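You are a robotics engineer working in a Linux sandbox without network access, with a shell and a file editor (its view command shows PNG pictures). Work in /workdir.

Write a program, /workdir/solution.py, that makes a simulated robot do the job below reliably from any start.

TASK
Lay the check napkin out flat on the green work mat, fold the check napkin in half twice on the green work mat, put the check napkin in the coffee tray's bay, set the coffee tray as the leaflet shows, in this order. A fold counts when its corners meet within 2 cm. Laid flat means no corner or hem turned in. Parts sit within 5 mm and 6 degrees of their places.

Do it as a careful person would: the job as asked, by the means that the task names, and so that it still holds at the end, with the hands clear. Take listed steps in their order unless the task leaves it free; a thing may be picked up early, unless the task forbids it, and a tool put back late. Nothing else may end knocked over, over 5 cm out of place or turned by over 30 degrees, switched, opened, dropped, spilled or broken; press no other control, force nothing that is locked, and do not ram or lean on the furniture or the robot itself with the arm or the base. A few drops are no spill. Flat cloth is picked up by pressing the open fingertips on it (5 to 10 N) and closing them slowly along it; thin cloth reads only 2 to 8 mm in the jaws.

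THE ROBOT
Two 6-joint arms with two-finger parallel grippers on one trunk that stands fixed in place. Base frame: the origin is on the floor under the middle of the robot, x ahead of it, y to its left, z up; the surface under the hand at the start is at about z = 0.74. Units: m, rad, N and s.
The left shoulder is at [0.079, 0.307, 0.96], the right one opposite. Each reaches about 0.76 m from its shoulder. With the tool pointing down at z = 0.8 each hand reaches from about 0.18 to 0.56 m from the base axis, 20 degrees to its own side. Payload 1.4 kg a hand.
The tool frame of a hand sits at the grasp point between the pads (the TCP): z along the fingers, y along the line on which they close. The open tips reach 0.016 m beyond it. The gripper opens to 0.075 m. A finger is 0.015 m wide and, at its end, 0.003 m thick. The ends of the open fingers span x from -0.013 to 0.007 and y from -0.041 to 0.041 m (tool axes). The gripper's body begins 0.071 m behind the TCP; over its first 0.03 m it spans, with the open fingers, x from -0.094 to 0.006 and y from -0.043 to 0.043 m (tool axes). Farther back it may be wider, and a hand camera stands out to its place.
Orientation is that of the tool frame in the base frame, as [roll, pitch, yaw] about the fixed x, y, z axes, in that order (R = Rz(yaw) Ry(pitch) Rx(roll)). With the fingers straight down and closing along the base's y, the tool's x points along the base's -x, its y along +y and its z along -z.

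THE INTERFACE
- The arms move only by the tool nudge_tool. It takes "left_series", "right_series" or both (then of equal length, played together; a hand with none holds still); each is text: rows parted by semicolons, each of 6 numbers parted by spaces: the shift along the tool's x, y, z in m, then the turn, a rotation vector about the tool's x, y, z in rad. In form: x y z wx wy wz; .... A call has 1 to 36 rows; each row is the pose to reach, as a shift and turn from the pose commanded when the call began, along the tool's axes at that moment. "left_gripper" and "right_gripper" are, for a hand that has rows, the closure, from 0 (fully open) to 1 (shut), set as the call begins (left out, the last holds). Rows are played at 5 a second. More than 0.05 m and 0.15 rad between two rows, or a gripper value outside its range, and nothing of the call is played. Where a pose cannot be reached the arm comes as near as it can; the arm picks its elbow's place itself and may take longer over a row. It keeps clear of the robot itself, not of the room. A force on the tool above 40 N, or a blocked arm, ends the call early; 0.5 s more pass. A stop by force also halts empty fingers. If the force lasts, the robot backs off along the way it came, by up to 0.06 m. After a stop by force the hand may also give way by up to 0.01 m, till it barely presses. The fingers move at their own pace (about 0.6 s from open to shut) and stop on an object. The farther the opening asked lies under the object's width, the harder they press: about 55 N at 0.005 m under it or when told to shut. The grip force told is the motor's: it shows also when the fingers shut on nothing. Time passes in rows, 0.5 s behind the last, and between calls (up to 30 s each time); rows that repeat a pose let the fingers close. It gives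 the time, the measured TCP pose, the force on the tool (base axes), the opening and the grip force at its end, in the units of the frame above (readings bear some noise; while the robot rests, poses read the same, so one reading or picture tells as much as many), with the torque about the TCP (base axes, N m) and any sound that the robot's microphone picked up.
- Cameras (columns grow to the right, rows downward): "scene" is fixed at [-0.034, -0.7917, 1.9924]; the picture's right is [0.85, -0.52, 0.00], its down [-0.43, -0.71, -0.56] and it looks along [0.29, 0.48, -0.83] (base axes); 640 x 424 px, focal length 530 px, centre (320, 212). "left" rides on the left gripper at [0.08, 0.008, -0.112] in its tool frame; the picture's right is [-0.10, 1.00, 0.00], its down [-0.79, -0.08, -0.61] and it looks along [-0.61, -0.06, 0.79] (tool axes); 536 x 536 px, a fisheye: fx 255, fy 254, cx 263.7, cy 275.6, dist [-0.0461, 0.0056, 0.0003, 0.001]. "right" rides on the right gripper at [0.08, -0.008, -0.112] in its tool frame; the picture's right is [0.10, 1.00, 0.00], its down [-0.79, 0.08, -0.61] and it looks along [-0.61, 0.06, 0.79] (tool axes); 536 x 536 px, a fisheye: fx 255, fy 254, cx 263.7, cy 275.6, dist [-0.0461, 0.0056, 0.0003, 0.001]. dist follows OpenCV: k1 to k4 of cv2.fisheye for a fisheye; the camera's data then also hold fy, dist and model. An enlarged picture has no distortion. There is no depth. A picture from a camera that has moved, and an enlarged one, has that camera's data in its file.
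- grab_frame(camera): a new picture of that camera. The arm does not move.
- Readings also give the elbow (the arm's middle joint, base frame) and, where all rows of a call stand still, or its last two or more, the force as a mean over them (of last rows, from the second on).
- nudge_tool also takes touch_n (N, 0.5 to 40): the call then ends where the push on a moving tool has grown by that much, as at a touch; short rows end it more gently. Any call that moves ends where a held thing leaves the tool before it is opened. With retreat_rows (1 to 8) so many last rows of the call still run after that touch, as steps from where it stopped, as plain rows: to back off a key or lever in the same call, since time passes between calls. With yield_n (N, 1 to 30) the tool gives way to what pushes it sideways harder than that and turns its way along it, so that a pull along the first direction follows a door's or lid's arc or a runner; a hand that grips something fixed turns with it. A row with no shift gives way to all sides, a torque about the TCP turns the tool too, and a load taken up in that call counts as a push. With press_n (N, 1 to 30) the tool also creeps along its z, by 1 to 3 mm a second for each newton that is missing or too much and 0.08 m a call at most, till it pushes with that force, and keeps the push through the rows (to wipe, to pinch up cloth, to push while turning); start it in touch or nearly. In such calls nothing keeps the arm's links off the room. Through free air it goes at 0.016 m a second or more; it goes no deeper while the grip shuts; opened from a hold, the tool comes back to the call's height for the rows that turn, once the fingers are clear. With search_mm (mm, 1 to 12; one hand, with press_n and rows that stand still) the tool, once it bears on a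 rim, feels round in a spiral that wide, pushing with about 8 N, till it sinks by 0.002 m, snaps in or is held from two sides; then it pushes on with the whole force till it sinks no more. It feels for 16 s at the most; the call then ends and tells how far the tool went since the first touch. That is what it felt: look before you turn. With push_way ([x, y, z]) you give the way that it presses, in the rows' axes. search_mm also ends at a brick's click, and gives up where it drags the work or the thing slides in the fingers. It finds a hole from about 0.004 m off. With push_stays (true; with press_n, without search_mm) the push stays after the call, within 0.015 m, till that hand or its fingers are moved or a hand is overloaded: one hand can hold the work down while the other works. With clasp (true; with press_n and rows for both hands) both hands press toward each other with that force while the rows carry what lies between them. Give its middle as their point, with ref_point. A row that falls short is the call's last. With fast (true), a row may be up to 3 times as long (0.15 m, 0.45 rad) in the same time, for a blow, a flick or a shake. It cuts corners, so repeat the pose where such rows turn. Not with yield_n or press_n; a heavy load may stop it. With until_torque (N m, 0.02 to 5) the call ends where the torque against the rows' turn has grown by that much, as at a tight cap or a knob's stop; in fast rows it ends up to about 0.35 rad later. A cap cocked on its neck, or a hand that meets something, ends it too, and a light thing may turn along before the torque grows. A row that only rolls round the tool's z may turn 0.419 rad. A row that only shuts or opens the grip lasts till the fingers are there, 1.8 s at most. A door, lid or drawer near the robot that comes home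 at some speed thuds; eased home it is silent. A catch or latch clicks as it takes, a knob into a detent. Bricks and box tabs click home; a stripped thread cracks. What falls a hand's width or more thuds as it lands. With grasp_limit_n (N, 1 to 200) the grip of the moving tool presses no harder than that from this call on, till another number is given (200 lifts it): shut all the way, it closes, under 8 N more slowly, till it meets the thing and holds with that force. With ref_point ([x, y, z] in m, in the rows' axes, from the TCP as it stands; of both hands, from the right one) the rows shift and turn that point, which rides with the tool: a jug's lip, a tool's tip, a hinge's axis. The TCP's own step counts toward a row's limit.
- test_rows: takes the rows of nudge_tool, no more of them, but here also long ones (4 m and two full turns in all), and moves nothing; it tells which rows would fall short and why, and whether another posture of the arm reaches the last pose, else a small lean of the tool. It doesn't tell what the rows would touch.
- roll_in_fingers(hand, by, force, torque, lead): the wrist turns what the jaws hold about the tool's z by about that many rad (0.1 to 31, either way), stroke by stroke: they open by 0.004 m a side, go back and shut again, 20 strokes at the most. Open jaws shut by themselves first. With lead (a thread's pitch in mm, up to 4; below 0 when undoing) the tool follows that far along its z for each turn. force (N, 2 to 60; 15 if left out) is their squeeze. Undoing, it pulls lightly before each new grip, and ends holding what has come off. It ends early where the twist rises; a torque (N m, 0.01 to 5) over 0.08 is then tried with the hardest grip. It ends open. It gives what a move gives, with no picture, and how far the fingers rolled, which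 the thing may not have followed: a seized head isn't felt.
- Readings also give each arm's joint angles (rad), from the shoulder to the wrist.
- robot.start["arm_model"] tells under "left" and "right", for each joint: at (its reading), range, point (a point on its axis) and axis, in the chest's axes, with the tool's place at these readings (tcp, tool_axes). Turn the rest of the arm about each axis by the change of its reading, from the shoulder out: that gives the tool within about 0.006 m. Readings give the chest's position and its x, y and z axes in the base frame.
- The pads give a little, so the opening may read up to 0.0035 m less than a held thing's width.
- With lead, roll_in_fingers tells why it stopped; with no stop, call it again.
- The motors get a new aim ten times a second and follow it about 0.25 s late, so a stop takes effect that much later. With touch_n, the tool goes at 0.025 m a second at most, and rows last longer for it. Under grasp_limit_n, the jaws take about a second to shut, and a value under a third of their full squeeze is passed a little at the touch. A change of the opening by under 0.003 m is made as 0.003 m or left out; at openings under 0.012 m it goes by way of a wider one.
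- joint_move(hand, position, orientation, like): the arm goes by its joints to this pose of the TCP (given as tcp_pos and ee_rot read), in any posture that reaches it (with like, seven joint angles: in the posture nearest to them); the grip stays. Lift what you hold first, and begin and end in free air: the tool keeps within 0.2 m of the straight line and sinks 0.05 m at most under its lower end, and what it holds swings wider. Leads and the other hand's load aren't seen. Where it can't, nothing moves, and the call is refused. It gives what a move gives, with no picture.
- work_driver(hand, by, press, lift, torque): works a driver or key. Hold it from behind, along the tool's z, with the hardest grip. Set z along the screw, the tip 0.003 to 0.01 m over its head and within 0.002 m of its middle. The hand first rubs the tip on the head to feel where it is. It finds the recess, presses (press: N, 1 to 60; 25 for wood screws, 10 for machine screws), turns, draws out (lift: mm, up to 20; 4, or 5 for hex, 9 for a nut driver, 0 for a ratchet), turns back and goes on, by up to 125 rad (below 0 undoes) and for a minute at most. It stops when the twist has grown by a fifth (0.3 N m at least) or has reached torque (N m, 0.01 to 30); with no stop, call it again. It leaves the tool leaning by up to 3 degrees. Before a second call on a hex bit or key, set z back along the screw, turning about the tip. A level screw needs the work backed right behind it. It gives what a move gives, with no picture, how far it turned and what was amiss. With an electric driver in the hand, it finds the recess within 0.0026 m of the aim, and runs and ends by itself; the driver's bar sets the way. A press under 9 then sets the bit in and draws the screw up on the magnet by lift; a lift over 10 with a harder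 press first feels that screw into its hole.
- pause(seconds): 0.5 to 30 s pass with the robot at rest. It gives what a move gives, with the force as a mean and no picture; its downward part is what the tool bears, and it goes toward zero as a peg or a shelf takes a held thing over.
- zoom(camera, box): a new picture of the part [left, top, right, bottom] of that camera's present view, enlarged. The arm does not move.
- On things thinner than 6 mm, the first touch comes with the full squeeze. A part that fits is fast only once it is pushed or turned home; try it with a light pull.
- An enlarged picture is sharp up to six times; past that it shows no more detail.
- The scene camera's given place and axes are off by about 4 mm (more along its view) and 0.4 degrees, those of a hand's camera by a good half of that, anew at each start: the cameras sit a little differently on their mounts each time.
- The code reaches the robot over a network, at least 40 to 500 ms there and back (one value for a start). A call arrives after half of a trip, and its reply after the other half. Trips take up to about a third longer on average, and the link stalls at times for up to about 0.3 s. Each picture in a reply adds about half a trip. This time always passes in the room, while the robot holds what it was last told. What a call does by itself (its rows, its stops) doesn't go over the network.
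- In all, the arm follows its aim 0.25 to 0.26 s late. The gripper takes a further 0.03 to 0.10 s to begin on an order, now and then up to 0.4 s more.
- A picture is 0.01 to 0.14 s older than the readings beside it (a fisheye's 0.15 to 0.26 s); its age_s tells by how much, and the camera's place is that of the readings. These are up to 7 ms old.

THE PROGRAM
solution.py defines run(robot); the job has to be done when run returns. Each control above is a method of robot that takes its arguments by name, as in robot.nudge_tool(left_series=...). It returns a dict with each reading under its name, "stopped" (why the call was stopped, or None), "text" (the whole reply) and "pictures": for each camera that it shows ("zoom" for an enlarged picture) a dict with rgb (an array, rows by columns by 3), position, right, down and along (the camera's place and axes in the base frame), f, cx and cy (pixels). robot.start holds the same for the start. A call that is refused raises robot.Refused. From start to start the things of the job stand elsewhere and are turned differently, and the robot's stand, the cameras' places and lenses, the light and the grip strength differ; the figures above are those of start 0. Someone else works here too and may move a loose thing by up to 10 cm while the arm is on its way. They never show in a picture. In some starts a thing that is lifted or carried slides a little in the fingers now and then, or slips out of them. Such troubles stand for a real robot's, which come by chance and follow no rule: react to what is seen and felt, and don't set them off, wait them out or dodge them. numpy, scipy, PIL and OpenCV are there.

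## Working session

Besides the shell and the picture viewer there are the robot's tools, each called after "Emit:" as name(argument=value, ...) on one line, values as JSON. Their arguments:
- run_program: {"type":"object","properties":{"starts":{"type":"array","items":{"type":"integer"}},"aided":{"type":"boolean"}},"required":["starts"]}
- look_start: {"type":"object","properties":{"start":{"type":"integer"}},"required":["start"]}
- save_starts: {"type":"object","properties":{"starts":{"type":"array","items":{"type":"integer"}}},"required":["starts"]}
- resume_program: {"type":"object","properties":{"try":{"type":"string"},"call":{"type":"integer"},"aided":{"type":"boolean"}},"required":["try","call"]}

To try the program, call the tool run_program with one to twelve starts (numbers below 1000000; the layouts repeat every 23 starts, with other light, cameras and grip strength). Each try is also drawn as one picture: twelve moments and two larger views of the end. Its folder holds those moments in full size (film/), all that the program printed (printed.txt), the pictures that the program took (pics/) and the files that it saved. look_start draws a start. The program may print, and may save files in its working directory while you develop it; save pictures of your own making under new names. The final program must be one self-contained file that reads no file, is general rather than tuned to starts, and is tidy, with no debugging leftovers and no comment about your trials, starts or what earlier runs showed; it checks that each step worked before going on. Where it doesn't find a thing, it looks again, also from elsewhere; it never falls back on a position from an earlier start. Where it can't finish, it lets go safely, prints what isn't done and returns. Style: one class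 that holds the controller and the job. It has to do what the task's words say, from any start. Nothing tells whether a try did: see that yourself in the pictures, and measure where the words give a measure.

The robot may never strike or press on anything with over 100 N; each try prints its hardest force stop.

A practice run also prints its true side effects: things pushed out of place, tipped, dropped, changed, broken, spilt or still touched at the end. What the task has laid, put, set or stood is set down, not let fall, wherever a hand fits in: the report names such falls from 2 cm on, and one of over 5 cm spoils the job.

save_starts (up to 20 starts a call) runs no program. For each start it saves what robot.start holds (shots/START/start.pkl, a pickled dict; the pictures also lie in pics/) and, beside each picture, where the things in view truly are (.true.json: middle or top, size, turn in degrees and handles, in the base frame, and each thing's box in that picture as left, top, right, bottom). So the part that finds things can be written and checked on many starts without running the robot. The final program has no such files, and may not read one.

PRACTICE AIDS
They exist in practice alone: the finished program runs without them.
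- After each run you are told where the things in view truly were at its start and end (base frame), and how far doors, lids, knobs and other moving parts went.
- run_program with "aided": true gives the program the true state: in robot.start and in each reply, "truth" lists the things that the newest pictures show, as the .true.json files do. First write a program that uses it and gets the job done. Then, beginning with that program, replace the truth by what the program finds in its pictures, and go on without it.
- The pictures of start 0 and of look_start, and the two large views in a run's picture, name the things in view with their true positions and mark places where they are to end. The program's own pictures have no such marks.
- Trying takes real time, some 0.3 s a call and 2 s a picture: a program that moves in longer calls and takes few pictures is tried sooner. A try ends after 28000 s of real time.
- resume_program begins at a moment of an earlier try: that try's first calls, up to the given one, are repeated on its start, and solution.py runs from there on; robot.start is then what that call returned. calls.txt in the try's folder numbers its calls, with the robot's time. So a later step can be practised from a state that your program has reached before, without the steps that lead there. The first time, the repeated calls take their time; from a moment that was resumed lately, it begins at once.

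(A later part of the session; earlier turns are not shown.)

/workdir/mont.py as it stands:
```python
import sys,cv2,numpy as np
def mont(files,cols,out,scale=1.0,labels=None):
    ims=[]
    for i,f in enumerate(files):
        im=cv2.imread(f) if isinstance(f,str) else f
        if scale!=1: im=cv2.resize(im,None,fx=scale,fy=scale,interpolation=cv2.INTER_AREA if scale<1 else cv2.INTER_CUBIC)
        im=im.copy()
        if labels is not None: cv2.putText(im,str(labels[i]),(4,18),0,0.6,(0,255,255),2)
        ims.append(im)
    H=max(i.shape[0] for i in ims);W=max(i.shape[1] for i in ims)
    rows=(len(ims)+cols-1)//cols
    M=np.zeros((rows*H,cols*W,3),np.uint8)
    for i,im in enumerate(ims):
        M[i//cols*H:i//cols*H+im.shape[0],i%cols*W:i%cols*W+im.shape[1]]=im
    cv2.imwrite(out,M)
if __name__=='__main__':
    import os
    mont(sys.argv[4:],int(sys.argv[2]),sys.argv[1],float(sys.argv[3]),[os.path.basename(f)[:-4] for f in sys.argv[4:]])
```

```bash
cd /workdir && cat src/c_tray.py src/d_napkin.py
```

```text
# ---------------------------------------------------------------- finding the trays and the mat

def cork_pattern(own):
    """One on the cork and zero in its holes and round it, with the cork's middle as origin."""
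    near, far, half = CORK_SPAN
    x, y = own[..., 0] + (near + far) / 2, own[..., 1]
    beyond = np.maximum(np.maximum(near - x, x - far), np.abs(y) - half)
    value = beyond < 0
    for hole_x, hole_y, radius in HOLES.values():
        value &= np.hypot(x - hole_x, y - hole_y) > 0.9 * radius
    return np.where(beyond < 0.016, value, np.nan)


def cork_outline():
    """Points on the holes' rims and on the cork's free edge, and the way off the cork at each."""
    ring = way(np.arange(0, 360, 12))
    points = [np.array(hole[:2]) + hole[2] * ring for hole in HOLES.values()]
    across = np.arange(-0.105, 0.106, 0.0075)
    points.append(np.c_[np.full_like(across, CORK_SPAN[0]), across])
    return np.vstack(points), np.vstack([-ring] * len(HOLES) + [np.tile([-1, 0], (len(across), 1))])


def corkness(rgb):
    return np.clip(rgb[..., 0] - 0.6 * rgb[..., 2], 0, None)


def search_cork(view, middle, half, headings):
    """Score and rough pose of the coffee tray near a place."""
    places = grid(middle, np.asarray(half) + 0.15, 0.005)
    image = corkness(from_above(view, places, CORK_TOP))
    score, pose = best_match(image, places, cork_pattern, 0.175, headings, margin=0.15)
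    return score, np.r_[placed(pose, [-np.mean(CORK_SPAN[:2]), 0]), pose[2]]


def fit_cork(view, tray, pivot, leeway):
    """The camera's change that lays the cork's outline on its edges, its covariance, the share
    of the outline that was found, and the median miss in pixels."""
    own, outward = cork_outline()
    points = at_height(placed(tray, own), CORK_TOP)
    outward = at_height(outward, 0.0) @ about_z(tray[2]).T
    image = corkness(view["rgb"])
    scale = view["f"] / length(points.mean(0) - view["position"])
    leeway = np.r_[leeway, 0.5]     # the last unknown: how many pixels the bright cork blooms
    change = np.zeros(7)
    for reach in (0.009, 0.006, 0.004, 0.002, 0.001):
        pixels, across, offsets, values = edge_profiles(
            image, shifted(view, change[:6], pivot), points, outward, max(reach * scale, 1.5) + 1.5)
        level = np.percentile(values[:, 0], 80)
        fall = values[:, :-4] - values[:, 4:]
        edge = (fall[:, 1:-1] >= fall[:, :-2]) & (fall[:, 1:-1] > fall[:, 2:])
        edge &= (fall[:, 1:-1] > 0.06 * level) & (values[:, :-6] > 0.65 * level)
        seen = edge.any(1)
        if seen.mean() < 0.15:
            return change[:6], np.eye(6), 0.0, np.inf
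        edges = (pixels + offsets[3:-3][edge.argmax(1)][:, None] * across)[seen]

        def misses(change):
            off = project(shifted(view, change[:6], pivot), points[seen]) - edges
            return np.r_[(off * across[seen]).sum(1) + change[6], change / leeway]

        fit = least_squares(misses, change, loss="cauchy", f_scale=0.7, x_scale=leeway, max_nfev=15)
        change = fit.x
    miss = np.abs(fit.fun[:-7])
    covariance = np.linalg.inv(fit.jac.T @ fit.jac)[:6, :6]
    return change[:6], covariance, (miss < 0.8).sum() / len(seen), np.median(miss)


def greenness(rgb):
    red, blue = tints(rgb)
    return np.clip(np.minimum(-(red + blue) / 2, -2 * red), 0, 0.2)


def crockery_pattern(own):
    beyond = (np.abs(own) - CROCKERY_HALF).max(-1)
    return np.where(beyond < 0.025, beyond > 0, np.nan)


def survey_mat(views, tray):
    """The x of the mat's near edge, and the crockery tray's pose and score."""
    places = grid((0.5, 0.15), (0.45, 0.65), 0.005)
    green = np.max([greenness(from_above(view, places, TABLE + 0.003)) for view in views], 0)
    profile = np.percentile(green[:, np.abs(places[0, :, 1] - 0.05) < 0.4], 80, axis=1)
    near = places[(np.convolve(profile > 0.5 * profile.max(), np.ones(4))[3:] == 4).argmax(), 0, 0] - 0.0025
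    on_mat = (places[..., 0] > near) & (places[..., 0] < near + MAT_DEPTH) & ~within(tray, TRAY_HALF + 0.02, places)
    white = np.max([from_above(view, places, TABLE + 0.003).min(-1) for view in views], 0)
    lure = np.where(on_mat, green + 0.1 * (1 - np.minimum(white / 160, 1)), 0.15).astype(np.float32)
    score, crockery = best_match(lure, places, crockery_pattern, 0.24, np.arange(-30, 31, 3), 0.1)
    return near, crockery, score

# ---------------------------------------------------------------- finding the napkin

def disc(radius):
    size = 2 * int(round(radius / CELL)) + 1
    return cv2.getStructuringElement(cv2.MORPH_ELLIPSE, (size, size))


def grown(mask, radius):
    """The mask grown by a radius, or shrunk where that is negative."""
    change = cv2.dilate if radius > 0 else cv2.erode
    return change(mask.astype(np.uint8), disc(abs(radius))) > 0


def blurred(image, sigma):
    return cv2.GaussianBlur(image.astype(np.float32), (0, 0), sigma / CELL)


def unhidden(view, points):
    """Which points lie in the picture and clear of the camera's own gripper."""
    pixels = project(view, points)
    free = ((pixels > 0) & (pixels < np.array(view["rgb"].shape[1::-1]) - 1)).all(-1)
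    if "hand" in view:
        tip, axes = view["hand"]
        eye = (view["position"] - tip) @ axes
        rays = (points - view["position"]) @ axes
        x, y, _ = np.moveaxis(eye + rays * (-eye[2] / np.maximum(rays[..., 2:], 1e-3)), -1, 0)
        beside = np.abs(y) - view["opening"] / 2
        past = 0.009 - x
        free &= (past < 0) | (beside > 0.006 + 0.7 * past) | ((beside < -0.004 - 0.1 * past) & (past < 0.1))
    return free


def cloth_mask(rgb, free):
    """The largest patch of red and white check on the green mat."""
    green = free & (greenness(rgb) > 0.06)
    if green.sum() < 500:
        return np.zeros_like(free)
    red, blue = (tint - np.median(tint[green]) for tint in tints(rgb))
    light = free * rgb[..., 0] / np.median(rgb[green, 0])
    spots = (red - blurred(np.clip(red, 0.25, 1), 0.008) > 0.1) & (red > 0.5) & (red + 2 * blue > 0.4)
    spots = grown(grown(spots & (light > 0.55), -0.002), 0.002)
    rough = grown(spots, 0.026) & (red > 0.15) & ((light > 1.35) | ((light > 0.5) & (red > 0.3)))
    count, labels = cv2.connectedComponents(grown(grown(rough, -0.004), 0.004).astype(np.uint8))
    votes = np.bincount(labels[spots], minlength=count + 1)[1:]
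    if votes.max() < 40:
        return np.zeros_like(free)
    rough = binary_fill_holes(grown(grown(rough & grown(labels == 1 + votes.argmax(), 0.008), 0.004), -0.004))
    halfway = sum(change(rgb[..., 0], disc(0.008)) for change in (cv2.erode, cv2.dilate)) / 2
    mask = binary_fill_holes(grown(rough, -0.004) | (rough & (rgb[..., 0] > halfway)))
    return blurred(mask, 0.002) > 0.5


def within(pose, half, places):
    """Which places lie in a rectangle of these half sides."""
    return (np.abs(unplaced(pose, places)) < half).all(-1)


def weave_of(rgb, mask, places):
    """A complex field: its angle is four times the weave's heading, its size tells how plain
    the check is there (near one where the cloth lies flat)."""
    weight = blurred(mask, 0.016) + 1e-3
    red = tints(rgb)[0]
    red = mask * (red - blurred(mask * red, 0.016) / weight)
    headings = np.arange(0, 180, 7.5)
    phases = [2 * np.pi / CHECK * places @ way(heading) for heading in headings]
    waves = np.array([np.hypot(blurred(red * np.cos(p), 0.016), blurred(red * np.sin(p), 0.016)) for p in phases])
    pairs = waves[:12] * waves[12:]
    field = np.tensordot(np.exp(4j * np.radians(headings[:12])), pairs, 1)
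    return field / (0.55 * blurred(red ** 2, 0.016) * weight + 1e-6)


def read_napkin(view, middle, off_limits, half=0.29):
    """What a view shows of the napkin round a place, or None. Off_limits lists rectangles."""
    places = grid(middle, half, CELL)
    rgb = from_above(view, places, TABLE + 0.002)
    free = unhidden(view, at_height(places, TABLE))
    for pose, sides in off_limits:
        free &= ~within(pose, sides, places)
    mask = cloth_mask(rgb, free) & free
    contours = cv2.findContours(mask.astype(np.uint8), cv2.RETR_EXTERNAL, cv2.CHAIN_APPROX_NONE)[0]
    if mask.sum() * CELL ** 2 < 0.003:
        return None
    cells = max(contours, key=len)[:, 0, ::-1]
    free[[0, -1]] = free[:, [0, -1]] = False
    return {"places": places, "rgb": rgb, "free": free, "mask": mask, "outline": places[tuple(cells.T)],
            "cut": grown(~free, 0.004)[tuple(cells.T)], "middle": places[mask].mean(0),
            "area": mask.sum() * (CELL / NAPKIN) ** 2, "weave": weave_of(rgb, mask, places),
            "depth": cv2.distanceTransform(mask.astype(np.uint8), cv2.DIST_L2, 5) * CELL - CELL / 2}


def looked_up(napkin, name, places):
    """The values of one of the napkin's maps at places."""
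    cells = np.rint((places - napkin["places"][0, 0]) / CELL).astype(int)
    return napkin[name][tuple(np.moveaxis(np.clip(cells, 0, len(napkin["mask"]) - 1), -1, 0))]


def tips_of(napkin):
    """The outline's outer vertices, anticlockwise."""
    hull = cv2.convexHull(napkin["outline"].astype(np.float32))
    return cv2.approxPolyDP(hull, 0.007, True)[:, 0].astype(float)


def hems_of(napkin):
    """Stretches of the outline along which the cloth lies flat with its weave running that way,
    as (worth, one end, other end); the cloth lies to the left on the way from end to end."""
    hems = []
    for start, end in permutations(tips_of(napkin), 2):
        span, along = length(end - start), unit(end - start)
        inward = along @ about_z(-90)[:2, :2]
        if not 0.4 * NAPKIN < span < 1.15 * NAPKIN or ((start - napkin["outline"]) @ inward).max() > 0.025:
            continue
        line = np.linspace(start, end, int(span / 0.006))
        depths = np.arange(-0.026, 0.04, CELL)
        edge = line + depths[looked_up(napkin, "mask", line[:, None] + depths[:, None] * inward).argmax(1), None] * inward
        weave = looked_up(napkin, "weave", edge + 0.022 * inward)
        fit = (weave / np.maximum(np.abs(weave), 0.6) * np.exp(-4j * np.radians(heading_of(along)))).real
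        sums = np.r_[0, np.cumsum(fit - 0.55 - 20 * np.maximum(length(edge - line) - 0.008, 0))]
        first, last = np.unravel_index(np.triu(sums - sums[:, None]).argmax(), (len(sums), len(sums)))
        if last - first > 20:
            ends = (start if first < 4 else edge[first + 2], end if last > len(line) - 4 else edge[last - 3])
            hems.append((length(ends[1] - ends[0]) * (0.3 + 0.7 * fit[first:last].mean()), *ends))
    return sorted(hems, key=lambda hem: -hem[0])


def quadrangle(napkin):
    """The four corners (anticlockwise) where the outline's sides meet, how far the cloth falls
    short of each, and how far the outline strays from its sides."""
    outline = napkin["outline"]
    corners = cv2.boxPoints(cv2.minAreaRect(outline.astype(np.float32))).astype(float)
    corners = corners[np.argsort(heading_of(corners - corners.mean(0)))]
    for _ in range(2):
        sides = np.roll(corners, -1, 0) - corners
        normals = unit(sides) @ about_z(90)[:2, :2]
        offsets = outline[:, None] - corners
        off, run = (offsets * normals).sum(2), (offsets * unit(sides)).sum(2)
        inner = (run > 0.02) & (run < length(sides) - 0.02) & (np.abs(off).argmin(1)[:, None] == range(4))
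        if inner.sum(0).min() < 8:
            return corners, np.ones(4), 1.0
        lines = np.array([cv2.fitLine(outline[own].astype(np.float32), cv2.DIST_L1, 0, 1e-4, 1e-4)[:, 0]
                          for own in inner.T], float)
        normals = lines[:, :2] @ about_z(90)[:2, :2]
        levels = (normals * lines[:, 2:]).sum(1)
        corners = np.array([np.linalg.lstsq(normals[[i - 1, i]], levels[[i - 1, i]], rcond=None)[0] for i in range(4)])
    return corners, length(outline[:, None] - corners).min(0), np.abs(off[inner]).max()


def side_middles(napkin):
    corners = quadrangle(napkin)[0]
    return (corners + np.roll(corners, 1, 0)) / 2


def shift_between(before, after, place, reach=0.04):
    """How far the cloth round a place lies shifted in a later reading, and the share that fits."""
    def marks(napkin, places):
        red = tints(looked_up(napkin, "rgb", places))[0]
        mask = looked_up(napkin, "mask", places)
        return (mask * (1 + 0.25 * np.tanh((red - np.median(red[mask])) / 0.15)) if mask.any() else mask).astype(np.float32)

    small, large = grid(place, 0.08, CELL), grid(place, 0.08 + reach, CELL)
    old, new = marks(before, small), marks(after, large)
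    old_free, new_free = (looked_up(n, "free", p).astype(np.float32) for n, p in ((before, small), (after, large)))
    squares, overlap, count = (cv2.matchTemplate(a * new_free, b * old_free, cv2.TM_CCORR) for a, b in
                               ((new ** 2, 1), (new, old), (1, old ** 2)))
    shifts = grid((0, 0), reach, CELL)
    fit = 2 * overlap / (squares + count + 0.02 * (old ** 2).sum() + 1e-6)
    merit = fit - length(shifts) ** 2 * 20
    near = np.maximum(merit - merit.max() + 0.004, 0) * (length(shifts - shifts.reshape(-1, 2)[merit.argmax()]) < 0.005)
    return np.tensordot(near, shifts, 2) / near.sum(), fit.flat[merit.argmax()]
```

```bash
cd /workdir && cat res.sh tops.py big.py snaps.py lib.py; ls runs | tail -30; ls shots | head -30
```

```text
#!/bin/bash
for r in "$@"; do echo "== $r"; grep -hv '^  ' runs/${r}_*/log.txt | grep -v '^SAVED\|^NAP  ' | cut -c1-200; tail -n 3 runs/${r}_*/printed.txt | cut -c1-200; done
import cv2,glob,sys,numpy as np,os
K=float(os.environ.get('K',.5)); rows=[]
for d in sorted(x for a in sys.argv[1:] for x in glob.glob(f'runs/{a}*')):
    fs=sorted(glob.glob(d+'/top*.png'))[-int(os.environ.get('N',9)):]; r=[]
    for f in fs:
        im=cv2.imread(f); m=int(im.shape[0]*.1); im=cv2.resize(im[m:-m,m:-m],(int(380*K),)*2,interpolation=cv2.INTER_AREA); cv2.putText(im,d.split('start')[1]+':'+f.split('top')[1][:-4],(2,12),0,.42,(0,255,255),1); r.append(im)
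    if r: rows.append(np.hstack(r))
W=max(r.shape[1] for r in rows); cv2.imwrite('v/a.png',np.vstack([np.pad(r,((0,0),(0,W-r.shape[1]),(0,0))) for r in rows]))
from lib import *
import sys,os
ims=[];names=[]; H=float(os.environ.get('H',.2)); cell=2*H/int(os.environ.get('S',420))
for a in sys.argv[2:]:
    r,n=a.split(':'); v=loadview(glob.glob(f'runs/{r}')[0]+'/view%03d.pkl'%int(n)); t=thing(v['truth'],'check napkin'); c=A(t['centre'][:2])
    im=bgr(from_above(v,grid(c,H,cell),TABLE+0.002)); m=len(im)//2
    for i,p in enumerate(t['own_corners']):
        q=(int(m-(p[1]-c[1])/cell),int(m-(p[0]-c[0])/cell)); cv2.circle(im,q,2,(255,0,0),-1); cv2.putText(im,'%d z%d'%(i,(p[2]-.74)*1000),(q[0]+3,q[1]+(12*i-15 if t['lies_open']<.6 else 0)),0,.4,(255,0,0),1)
    ims.append(im[:2*m-1,:2*m-1]); names.append(a+' %.2f top%d'%(t['lies_open'],(t['top_z']-.74)*1000))
mont(ims,int(sys.argv[1]),'v/a.png',1,names)
import cv2,glob,sys
from mont import mont
fs=[f for d in sys.argv[2:] for p in('snap','top') for f in sorted(glob.glob(glob.glob(f'runs/{d}*')[0]+f'/{p}*.png'))]
sz=cv2.imread(fs[0]).shape[1::-1] if "snap" in fs[0] else (270,230)
import os; K=float(os.environ.get("K",.8))
def ld(f):
    im=cv2.imread(f); return cv2.resize(im[70:-70,45:-45],sz,interpolation=cv2.INTER_AREA) if '/top' in f else im
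mont([cv2.resize(ld(f),None,fx=K,fy=K,interpolation=cv2.INTER_AREA) for f in fs],int(sys.argv[1]),"v/a.png",1,[f[5:8]+f.split('/')[-1][4:-4] for f in fs])
import glob,pickle,json
src=''.join(open(f).read() for f in sorted(glob.glob('/workdir/src/?_*.py')))
exec(src)
np.set_printoptions(precision=4,suppress=True,linewidth=170)
from mont import mont
A=np.array
def loadview(f):
    d=pickle.load(open(f,'rb')); d['rgb']=cv2.imdecode(d.pop('png'),1); return d
def things(st): return json.load(open(f'/workdir/shots/{st%23}/pics/000_scene.true.json'))['things']
def thing(t,n):
    t=t['things'] if isinstance(t,dict) else t
    r=[x for x in t if x['name']==n]; return r[0] if r else None
class Fake:
    def __init__(s,st): s.start=pickle.load(open(f'/workdir/shots/{st}/start.pkl','rb'))
    def grab_frame(s,camera): return s.start
_lv=loadview
def loadview(f):
    d=_lv(f)
    if d['camera']!='scene': d.setdefault('opening',d['widths'][d['camera']])
    return d
def bgr(rgb): return np.ascontiguousarray(rgb[::-1,::-1,::-1]).astype(np.uint8)
def limits(v):
    out=[]
    for n,h in(('coffee tray',TRAY_HALF),('crockery tray',CROCKERY_HALF)):
        t=thing(v['truth'],n) if v.get('truth') else None
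        if t: out.append((A([*t['centre'][:2],t['yaw']+90]),h+0.008))
    return out
def draw(n,k=1.5):
    rgb=n['rgb'].copy(); rgb[~n['free']]*=0.5; im=cv2.resize(bgr(rgb),None,fx=k,fy=k); top=n['places'][-1,-1]
    px=lambda p:tuple(int(x) for x in np.rint(((top-A(p)[:2])[::-1]/CELL+.5)*k-.5))
    return im,px
039_start19
040_start19
041_start19
042_start19
043_start19
044_start19
045_start19
046_start19
047_start19
048_start19
049_start19
050_start19
051_start19
052_start19
053_start19
054_start19
055_start19
056_start3
057_start3
058_start3
059_start3
060_start3
061_start3
062_start3
063_start3
064_start0
064_start11
064_start14
064_start17
064_start6
0
1
10
11
12
13
14
15
16
17
18
19
2
20
21
22
3
4
5
6
7
8
9
```

```bash
cd /workdir && python3 tops.py 064
```

```text
(no output)
```

View /workdir/v/a.png

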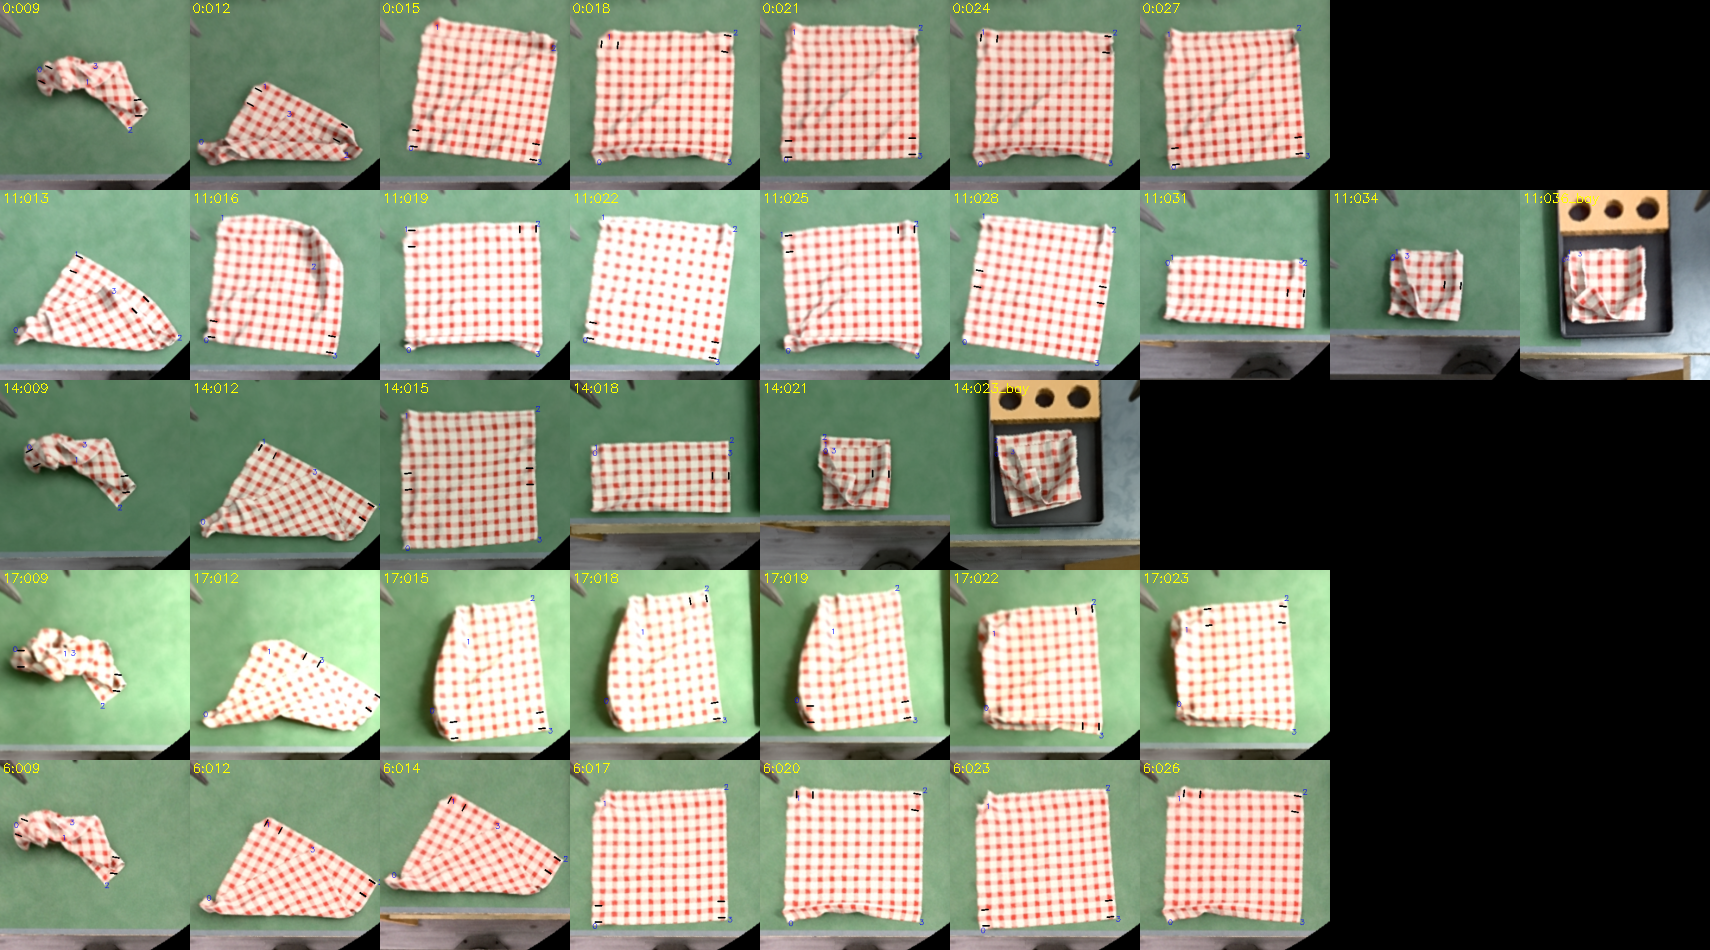

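```bash
cd /workdir && grep -hv '^  ' runs/064_start17/log.txt | grep -v '^SAVED\|^SIGHT' | cut -c1-210 | head -50; echo; grep -h 'QUAD\|REL\|DIST' runs/064_start1[14]/log.txt | cut -c1-230; grep -h 'pinch<fold_l\|jaws<pinch' runs/064_start14/log.txt | cut -c1-150 | sed -n 9,26p
```

```text
MAT 0.2675 [0.455 0.275 3.   ] 0.8972584
NAP look [[0.5, 0.118, 0.741], [0.49, -0.004, 0.74], [0.362, -0.097, 0.741], [0.491, -0.025, 0.775]] 0.23 0.796
QUAD area 0.25 [[0.363, -0.18], [0.514, -0.102], [0.554, 0.036], [0.469, 0.14]] short [0.052 0.001 0.002 0.015] stray 0.030 sides [0.337 0.17  0.144 0.134] skew 0.043
SHIFT left [-0.0098 -0.0062] 0.8960169
SHIFT right [-0.0006  0.0031] 0.95374984
W [0.0021, 0.0018]
SPAN 0.3474238488340462 0.3459452896084295
NAP hang [[0.462, 0.107, 1.063], [0.442, -0.02, 0.878], [0.456, -0.314, 1.018], [0.458, -0.153, 0.938]] 0.13 1.096
NAP look [[0.345, 0.117, 0.741], [0.499, -0.039, 0.741], [0.386, -0.323, 0.741], [0.478, -0.169, 0.742]] 0.53 0.767
QUAD area 0.55 [[0.317, -0.41], [0.437, -0.252], [0.552, -0.032], [0.328, 0.103]] short [0.111 0.002 0.025 0.012] stray 0.031 sides [0.513 0.198 0.249 0.262] skew 0.073
SHIFT left [ 0.0005 -0.0094] 0.97949785
SHIFT right [-0.0005 -0.004 ] 0.97403437
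W [0.0018, 0.0018]
SPAN 0.19574187892933492 0.1813399455635411
NAP hang [[0.44, 0.018, 0.757], [0.458, -0.079, 0.982], [0.458, -0.222, 1.067], [0.432, -0.245, 0.793]] 0.11 1.096
NAP look [[0.354, 0.027, 0.741], [0.523, -0.062, 0.741], [0.63, -0.219, 0.741], [0.305, -0.263, 0.742]] 0.71 0.769
QUAD area 0.75 [[0.305, -0.259], [0.62, -0.226], [0.6, -0.011], [0.272, 0.035]] short [0.001 0.003 0.024 0.039] stray 0.022 sides [0.295 0.316 0.216 0.331] skew -0.050
SHIFT left [-0.006  -0.0034] 0.95817167
SHIFT right [0. 0.] 0
FAILED the napkin has moved
NAP look [[0.354, 0.027, 0.741], [0.523, -0.062, 0.741], [0.63, -0.219, 0.741], [0.305, -0.263, 0.742]] 0.71 0.769
QUAD area 0.75 [[0.304, -0.259], [0.62, -0.225], [0.597, -0.009], [0.271, 0.036]] short [0.002 0.002 0.021 0.039] stray 0.022 sides [0.296 0.317 0.217 0.329] skew -0.051
TROUBLE an arm fell short [('left hand out of reach, approached as far as the arm can', 'row 17 (row 17: the arm would meet the other arm; short by 0.028 m and 0.07 rad)'), ('right hand out of reach, approached
FAILED an arm fell short
NAP look [[0.354, 0.027, 0.741], [0.523, -0.062, 0.741], [0.63, -0.219, 0.741], [0.305, -0.263, 0.742]] 0.71 0.769
QUAD area 0.75 [[0.304, -0.259], [0.622, -0.226], [0.596, -0.01], [0.272, 0.035]] short [0.003 0.003 0.02  0.039] stray 0.022 sides [0.296 0.32  0.218 0.327] skew -0.054
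SHIFT left [-0.0065 -0.003 ] 0.9397677
SHIFT right [-0.002  0.   ] 0.9861639
W [0.0024, 0.0018]
SPAN 0.26121176939348306 0.24997247862021466
NAP hang [[0.452, 0.057, 1.023], [0.439, 0.031, 0.81], [0.46, -0.202, 0.783], [0.455, -0.225, 1.057]] 0.1 1.085
NAP look [[0.361, 0.066, 0.743], [0.543, 0.048, 0.743], [0.621, -0.198, 0.741], [0.293, -0.216, 0.741]] 0.76 0.772
QUAD area 0.80 [[0.302, -0.222], [0.619, -0.202], [0.595, 0.085], [0.312, 0.061]] short [0.006 0.005 0.018 0.011] stray 0.009 sides [0.284 0.318 0.288 0.284] skew 0.020
TROUBLE an arm fell short [('left hand out of reach, approached as far as the arm can', 'row 16 (row 16: the arm would meet the other arm; short by 0.016 m and 0.017 rad)')]
FAILED an arm fell short
NAP look [[0.361, 0.066, 0.743], [0.543, 0.048, 0.743], [0.621, -0.198, 0.741], [0.293, -0.216, 0.741]] 0.76 0.772
QUAD area 0.80 [[0.301, -0.222], [0.619, -0.201], [0.595, 0.084], [0.311, 0.062]] short [0.006 0.012 0.017 0.011] stray 0.014 sides [0.285 0.318 0.287 0.285] skew 0.019
SHIFT left [-0.0043 -0.0078] 0.97798723
SHIFT right [ 0.0043 -0.0024] 0.9680106
W [0.0018, 0.0012]
SPAN 0.21109674903124992 0.19736967436740438
NAP hang [[0.451, 0.08, 0.811], [0.498, 0.032, 1.033], [0.462, -0.221, 1.071], [0.442, -0.161, 0.768]] 0.14 1.093
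END the napkin doesn't lie flat

QUAD area 0.22 [[0.375, -0.031], [0.54, 0.069], [0.551, 0.222], [0.509, 0.291]] short [0.051 0.005 0.002 0.025] stray 0.026 sides [0.349 0.193 0.153 0.081] skew 0.084
QUAD area 0.52 [[0.293, -0.238], [0.435, -0.135], [0.543, 0.042], [0.326, 0.197]] short [0.051 0.005 0.003 0.005] stray 0.022 sides [0.436 0.176 0.207 0.266] skew 0.026
QUAD area 0.91 [[0.288, -0.133], [0.591, -0.146], [0.649, 0.157], [0.324, 0.194]] short [0.011 0.046 0.022 0.004] stray 0.035 sides [0.329 0.303 0.309 0.327] skew 0.032
QUAD area 0.92 [[0.326, -0.165], [0.617, -0.157], [0.608, 0.174], [0.315, 0.168]] short [0.001 0.005 0.008 0.   ] stray 0.026 sides [0.333 0.29  0.331 0.292] skew -0.003
QUAD area 1.01 [[0.275, -0.132], [0.605, -0.176], [0.628, 0.156], [0.321, 0.201]] short [0.004 0.008 0.002 0.008] stray 0.009 sides [0.336 0.333 0.332 0.31 ] skew -0.016
QUAD area 0.91 [[0.323, -0.164], [0.618, -0.154], [0.594, 0.18], [0.318, 0.161]] short [0.001 0.006 0.008 0.011] stray 0.025 sides [0.325 0.296 0.335 0.277] skew 0.004
QUAD area 1.01 [[0.273, -0.13], [0.598, -0.174], [0.636, 0.151], [0.322, 0.205]] short [0.003 0.007 0.004 0.006] stray 0.009 sides [0.339 0.328 0.327 0.318] skew -0.010
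REL fold1 [[-5, 169, 3], [9, 159, -2], [-5, -168, -1], [1, -159, 0]]
DIST fold1 [11, 18, 318, 327, 328, 337]
QUAD area 0.51 [[0.284, -0.232], [0.444, -0.235], [0.462, 0.099], [0.301, 0.107]] short [0.002 0.003 0.011 0.004] stray 0.005 sides [0.339 0.161 0.334 0.161] skew 0.004
REL fold2 [[-7, 12, -3], [10, 1, -8], [-4, 9, -3], [0, -24, 15]]
DIST fold2 [4, 17, 21, 35, 38, 41]
QUAD area 0.26 [[0.29, -0.063], [0.455, -0.074], [0.464, 0.103], [0.304, 0.103]] short [0.005 0.005 0.014 0.001] stray 0.004 sides [0.167 0.165 0.177 0.16 ] skew 0.007
REL bay [[-9, 15, 2], [9, 3, -5], [-5, 6, 3], [4, -22, 0]]
DIST bay [10, 16, 23, 26, 30, 39]
QUAD area 0.21 [[0.427, -0.121], [0.588, -0.026], [0.596, 0.127], [0.554, 0.197]] short [0.045 0.005 0.001 0.025] stray 0.027 sides [0.343 0.186 0.153 0.082] skew 0.073
QUAD area 0.57 [[0.354, -0.07], [0.402, -0.281], [0.595, 0.057], [0.368, 0.198]] short [0.005 0.062 0.006 0.004] stray 0.033 sides [0.269 0.216 0.389 0.268] skew -0.208
QUAD area 1.00 [[0.346, -0.152], [0.663, -0.144], [0.658, 0.178], [0.323, 0.178]] short [0.005 0.001 0.003 0.005] stray 0.006 sides [0.331 0.317 0.322 0.335] skew -0.014
REL fold1 [[-12, 167, -1], [3, 165, 2], [20, -168, -1], [-11, -164, -1]]
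DIST fold1 [15, 31, 330, 332, 334, 338]
QUAD area 0.53 [[0.331, -0.26], [0.501, -0.255], [0.495, 0.081], [0.332, 0.075]] short [0.001 0.002 0.006 0.001] stray 0.004 sides [0.336 0.17  0.336 0.163] skew 0.007
REL fold2 [[-13, 5, -5], [3, 4, -5], [22, 7, -4], [-12, -16, 12]]
DIST fold2 [16, 19, 27, 30, 35, 44]
QUAD area 0.27 [[0.33, -0.087], [0.5, -0.091], [0.508, 0.086], [0.33, 0.069]] short [0.005 0.004 0.008 0.001] stray 0.007 sides [0.156 0.17  0.177 0.179] skew 0.015
REL bay [[-13, 10, -5], [0, 8, -4], [19, 11, -2], [-8, -28, 12]]
DIST bay [13, 19, 32, 39, 41, 49]
  jaws<pinch c77 t 124.3 277 l [0.491 0.152 0.742] err [ 0.  1. -1.] F [1.3, -0.7, 9.8] w 0.0019 27.5
  jaws<pinch c77 t 124.3 277 r [ 0.502 -0.136  0.74 ] err [-3.  0. -3.] F [0.3, 1.4, 8.7] w 0.0019 28.2
  jaws<pinch c78 t 125.1 280 l [0.491 0.152 0.742] err [ 0.  1. -1.] F [1.1, 0.8, 10.7] w 0.0019 27.3
  jaws<pinch c78 t 125.1 280 r [ 0.502 -0.136  0.74 ] err [-3.  0. -3.] F [0.7, 1.2, 8.8] w 0.0019 28.5
  jaws<pinch c95 t 152.7 342 r [ 0.412 -0.236  0.739] err [-2. -0. -3.] F [-0.7, -0.7, 5.8] w 0.0387 0.0
  jaws<pinch c97 t 155.5 351 r [ 0.412 -0.229  0.739] err [-2.  0. -3.] F [-1.0, -0.5, 6.3] w 0.0254 0.1
  jaws<pinch c99 t 157.5 358 r [ 0.412 -0.225  0.739] err [-2. -3. -3.] F [-1.2, -0.6, 7.7] w 0.0121 3.5
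  jaws<pinch c101 t 159.4 365 r [ 0.412 -0.222  0.739] err [-2. -6. -3.] F [-2.6, -2.5, 6.3] w 0.0025 50.5
  jaws<pinch c102 t 160.2 368 r [ 0.412 -0.222  0.74 ] err [-1. -6. -2.] F [-0.4, -1.7, 7.9] w 0.0025 31.1
  jaws<pinch c103 t 161.0 371 r [ 0.412 -0.222  0.739] err [-1. -6. -3.] F [-2.2, -2.1, 8.1] w 0.0025 50.1
  jaws<pinch c120 t 183.2 432 r [ 0.41  -0.066  0.74 ] err [-3. -0. -2.] F [-0.1, -1.6, 7.0] w 0.0387 0.2
  jaws<pinch c122 t 189.7 447 r [ 0.411 -0.062  0.74 ] err [-3. -2. -2.] F [-1.8, -3.0, 7.9] w 0.0273 0.6
  jaws<pinch c124 t 191.8 454 r [ 0.41  -0.056  0.741] err [-3. -3. -1.] F [-0.6, -1.1, 7.3] w 0.0121 3.3
  jaws<pinch c126 t 193.7 460 r [ 0.41  -0.054  0.741] err [-4. -8. -1.] F [-0.4, -1.9, 10.1] w 0.0081 26.7
  jaws<pinch c127 t 194.5 464 r [ 0.41  -0.054  0.741] err [-3. -8. -1.] F [0.0, -2.7, 8.3] w 0.0062 28.1
  jaws<pinch c128 t 195.3 466 r [ 0.41  -0.054  0.741] err [-3. -8. -1.] F [-0.8, -2.1, 7.2] w 0.0062 28.0
```

```bash
cd /workdir && H=0.2 S=640 python3 big.py 3 064_start14:15 064_start11:28 064_start6:17
```

```text
(no output)
```

View /workdir/v/a.png

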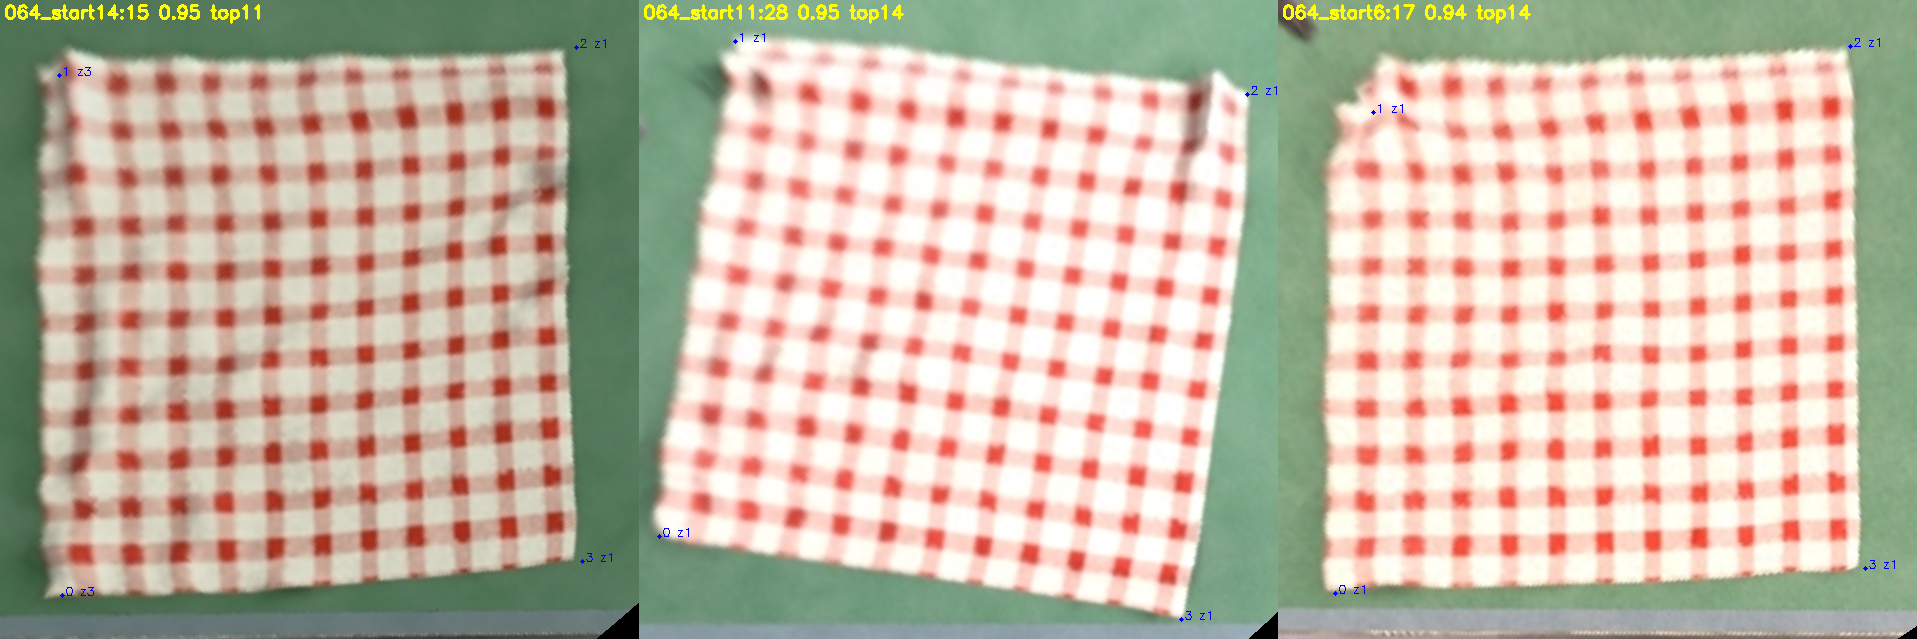

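```bash
cd /workdir && python3 - <<'E'
import glob,re
for f in sorted(glob.glob('runs/064*/log.txt')):
    L=open(f).read().split('\n'); out=[]
    for i,l in enumerate(L):
        if l.startswith('  jaws<pinch') and L[i-1].startswith('  pinch<'):
            for m in L[i-2:i]:
                if m.startswith('  pinch<'): out.append(m.split()[0][6:9]+' '+m.split()[5]+re.search(r'err (\[.*?\])',m).group(1).replace('.','').replace('  ',' ')+' '+re.search(r', (-?[\d.]+)\] w',m).group(1))
    print(f[5:16],'; '.join(out[:16]))
E
grep -n 'fold_l' runs/064_start14/log.txt | cut -c1-150 | head -20
```

```text
064_start0/ pin l[-1 -2 -2] 10.2; pin r[-2 -0 -2] 9.0; pin l[-3 3 -3] 8.5; pin r[ 2 1 -2] 8.0; pin l[-2 -1 -1] 9.7; pin r[-2 -1 -2] 7.6; pin l[-4 1 -3] 6.6; pin r[-2 -1 -1] 8.1; pin l[-2 0 -1] 8.0; pin r[-3 1 -2] 11.2; pin l[-4 2 -3] 10.1; pin r[-1 -0 -1] 8.3; pin l[-3 0 -1] 9.6; pin r[-3 1 -2] 8.9
064_start11 pin l[ 2 -2 -2] 6.8; pin r[-2 -1 1] 9.7; pin l[-3 1 -2] 7.1; pin r[ 2 2 -0] 11.0; pin l[-2 1 -4] 7.4; pin r[-1 -0 -1] 8.8; pin l[-2 0 -3] 10.0; pin r[-4 -0 1] 8.8; pin l[-5 1 -4] 10.1; pin r[ 0 1 -1] 9.0; pin l[-3 0 -3] 9.8; pin r[-2 1 1] 10.4; pin l[-3 -1 -2] 8.3; pin r[-2 -2 -1] 8.6; pin r[-1 -1 -2] 9.8; pin r[-2 -5 -2] 7.4
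064_start14 pin l[-1 1 -1] 8.1; pin r[-1 1 -3] 8.5; pin l[-2 2 -0] 9.4; pin r[-3 1 -3] 8.8; pin l[-1 0 -1] 8.1; pin r[-3 0 -3] 9.1; pin r[-1 -1 -3] 7.4; pin r[-2 -5 -3] 8.9; pin r[-2 -4 -3] 6.3; pin r[-1 -5 -3] 8.0; pin r[-2 -5 -3] 6.1; pin r[-2 -2 -2] 8.7; pin r[-4 -6 -2] 6.5; pin r[-4 -6 -2] 8.5; pin r[-4 -8 -1] 8.3; pin r[-4 -9 -1] 7.8
064_start17 pin l[-1 -1 -1] 10.0; pin r[-2 -1 -2] 8.5; pin l[-1 -0 2] 9.2; pin r[-3 -0 -2] 9.4; pin l[ 1 -2 2] 10.7; pin r[-4 -1 -2] 9.4; pin l[-2 2 -2] 9.7; pin r[ 1 -3 -2] 9.0
064_start6/ pin l[-1 2 -3] 7.5; pin r[-3 -0 -3] 9.0; pin l[-2 0 -2] 6.7; pin r[-1 2 -3] 8.6; pin l[-1 -1 -1] 9.5; pin r[-3 -1 -2] 7.8; pin l[-0 -0 -3] 7.5; pin r[-3 -1 -4] 11.9; pin l[-1 0 -1] 9.0; pin r[-1 1 -2] 9.5; pin l[-4 -1 -3] 8.7; pin r[-2 -0 -4] 7.9
157:  fold_lengthwise<run c80 t 128.4 289 l [0.49  0.151 0.943] err [-2. -0. -2.] F [2.8, -0.9, 0.1] w 0.0019 27.1
158:  fold_lengthwise<run c80 t 128.4 289 r [ 0.504 -0.137  0.941] err [ 0. -1. -4.] F [1.8, 0.8, 0.3] w 0.0019 27.3
161:  lay<fold_lengthwise c81 t 130.7 297 l [0.591 0.043 0.939] err [-1. -1.  9.] F [1.2, 0.1, -0.5] w 0.0019 27.6
162:  lay<fold_lengthwise c81 t 130.7 297 r [ 0.591 -0.245  0.926] err [-2. -1. -4.] F [1.7, 1.0, 0.5] w 0.0019 28.4
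163:  lay<fold_lengthwise c82 t 134.3 310 l [0.338 0.044 0.747] err [1. 0. 1.] F [0.6, 0.2, 0.9] w 0.0019 27.6
164:  lay<fold_lengthwise c82 t 134.3 310 r [ 0.336 -0.245  0.744] err [-1. -1. -2.] F [1.1, -0.6, 1.7] w 0.0019 27.7
```

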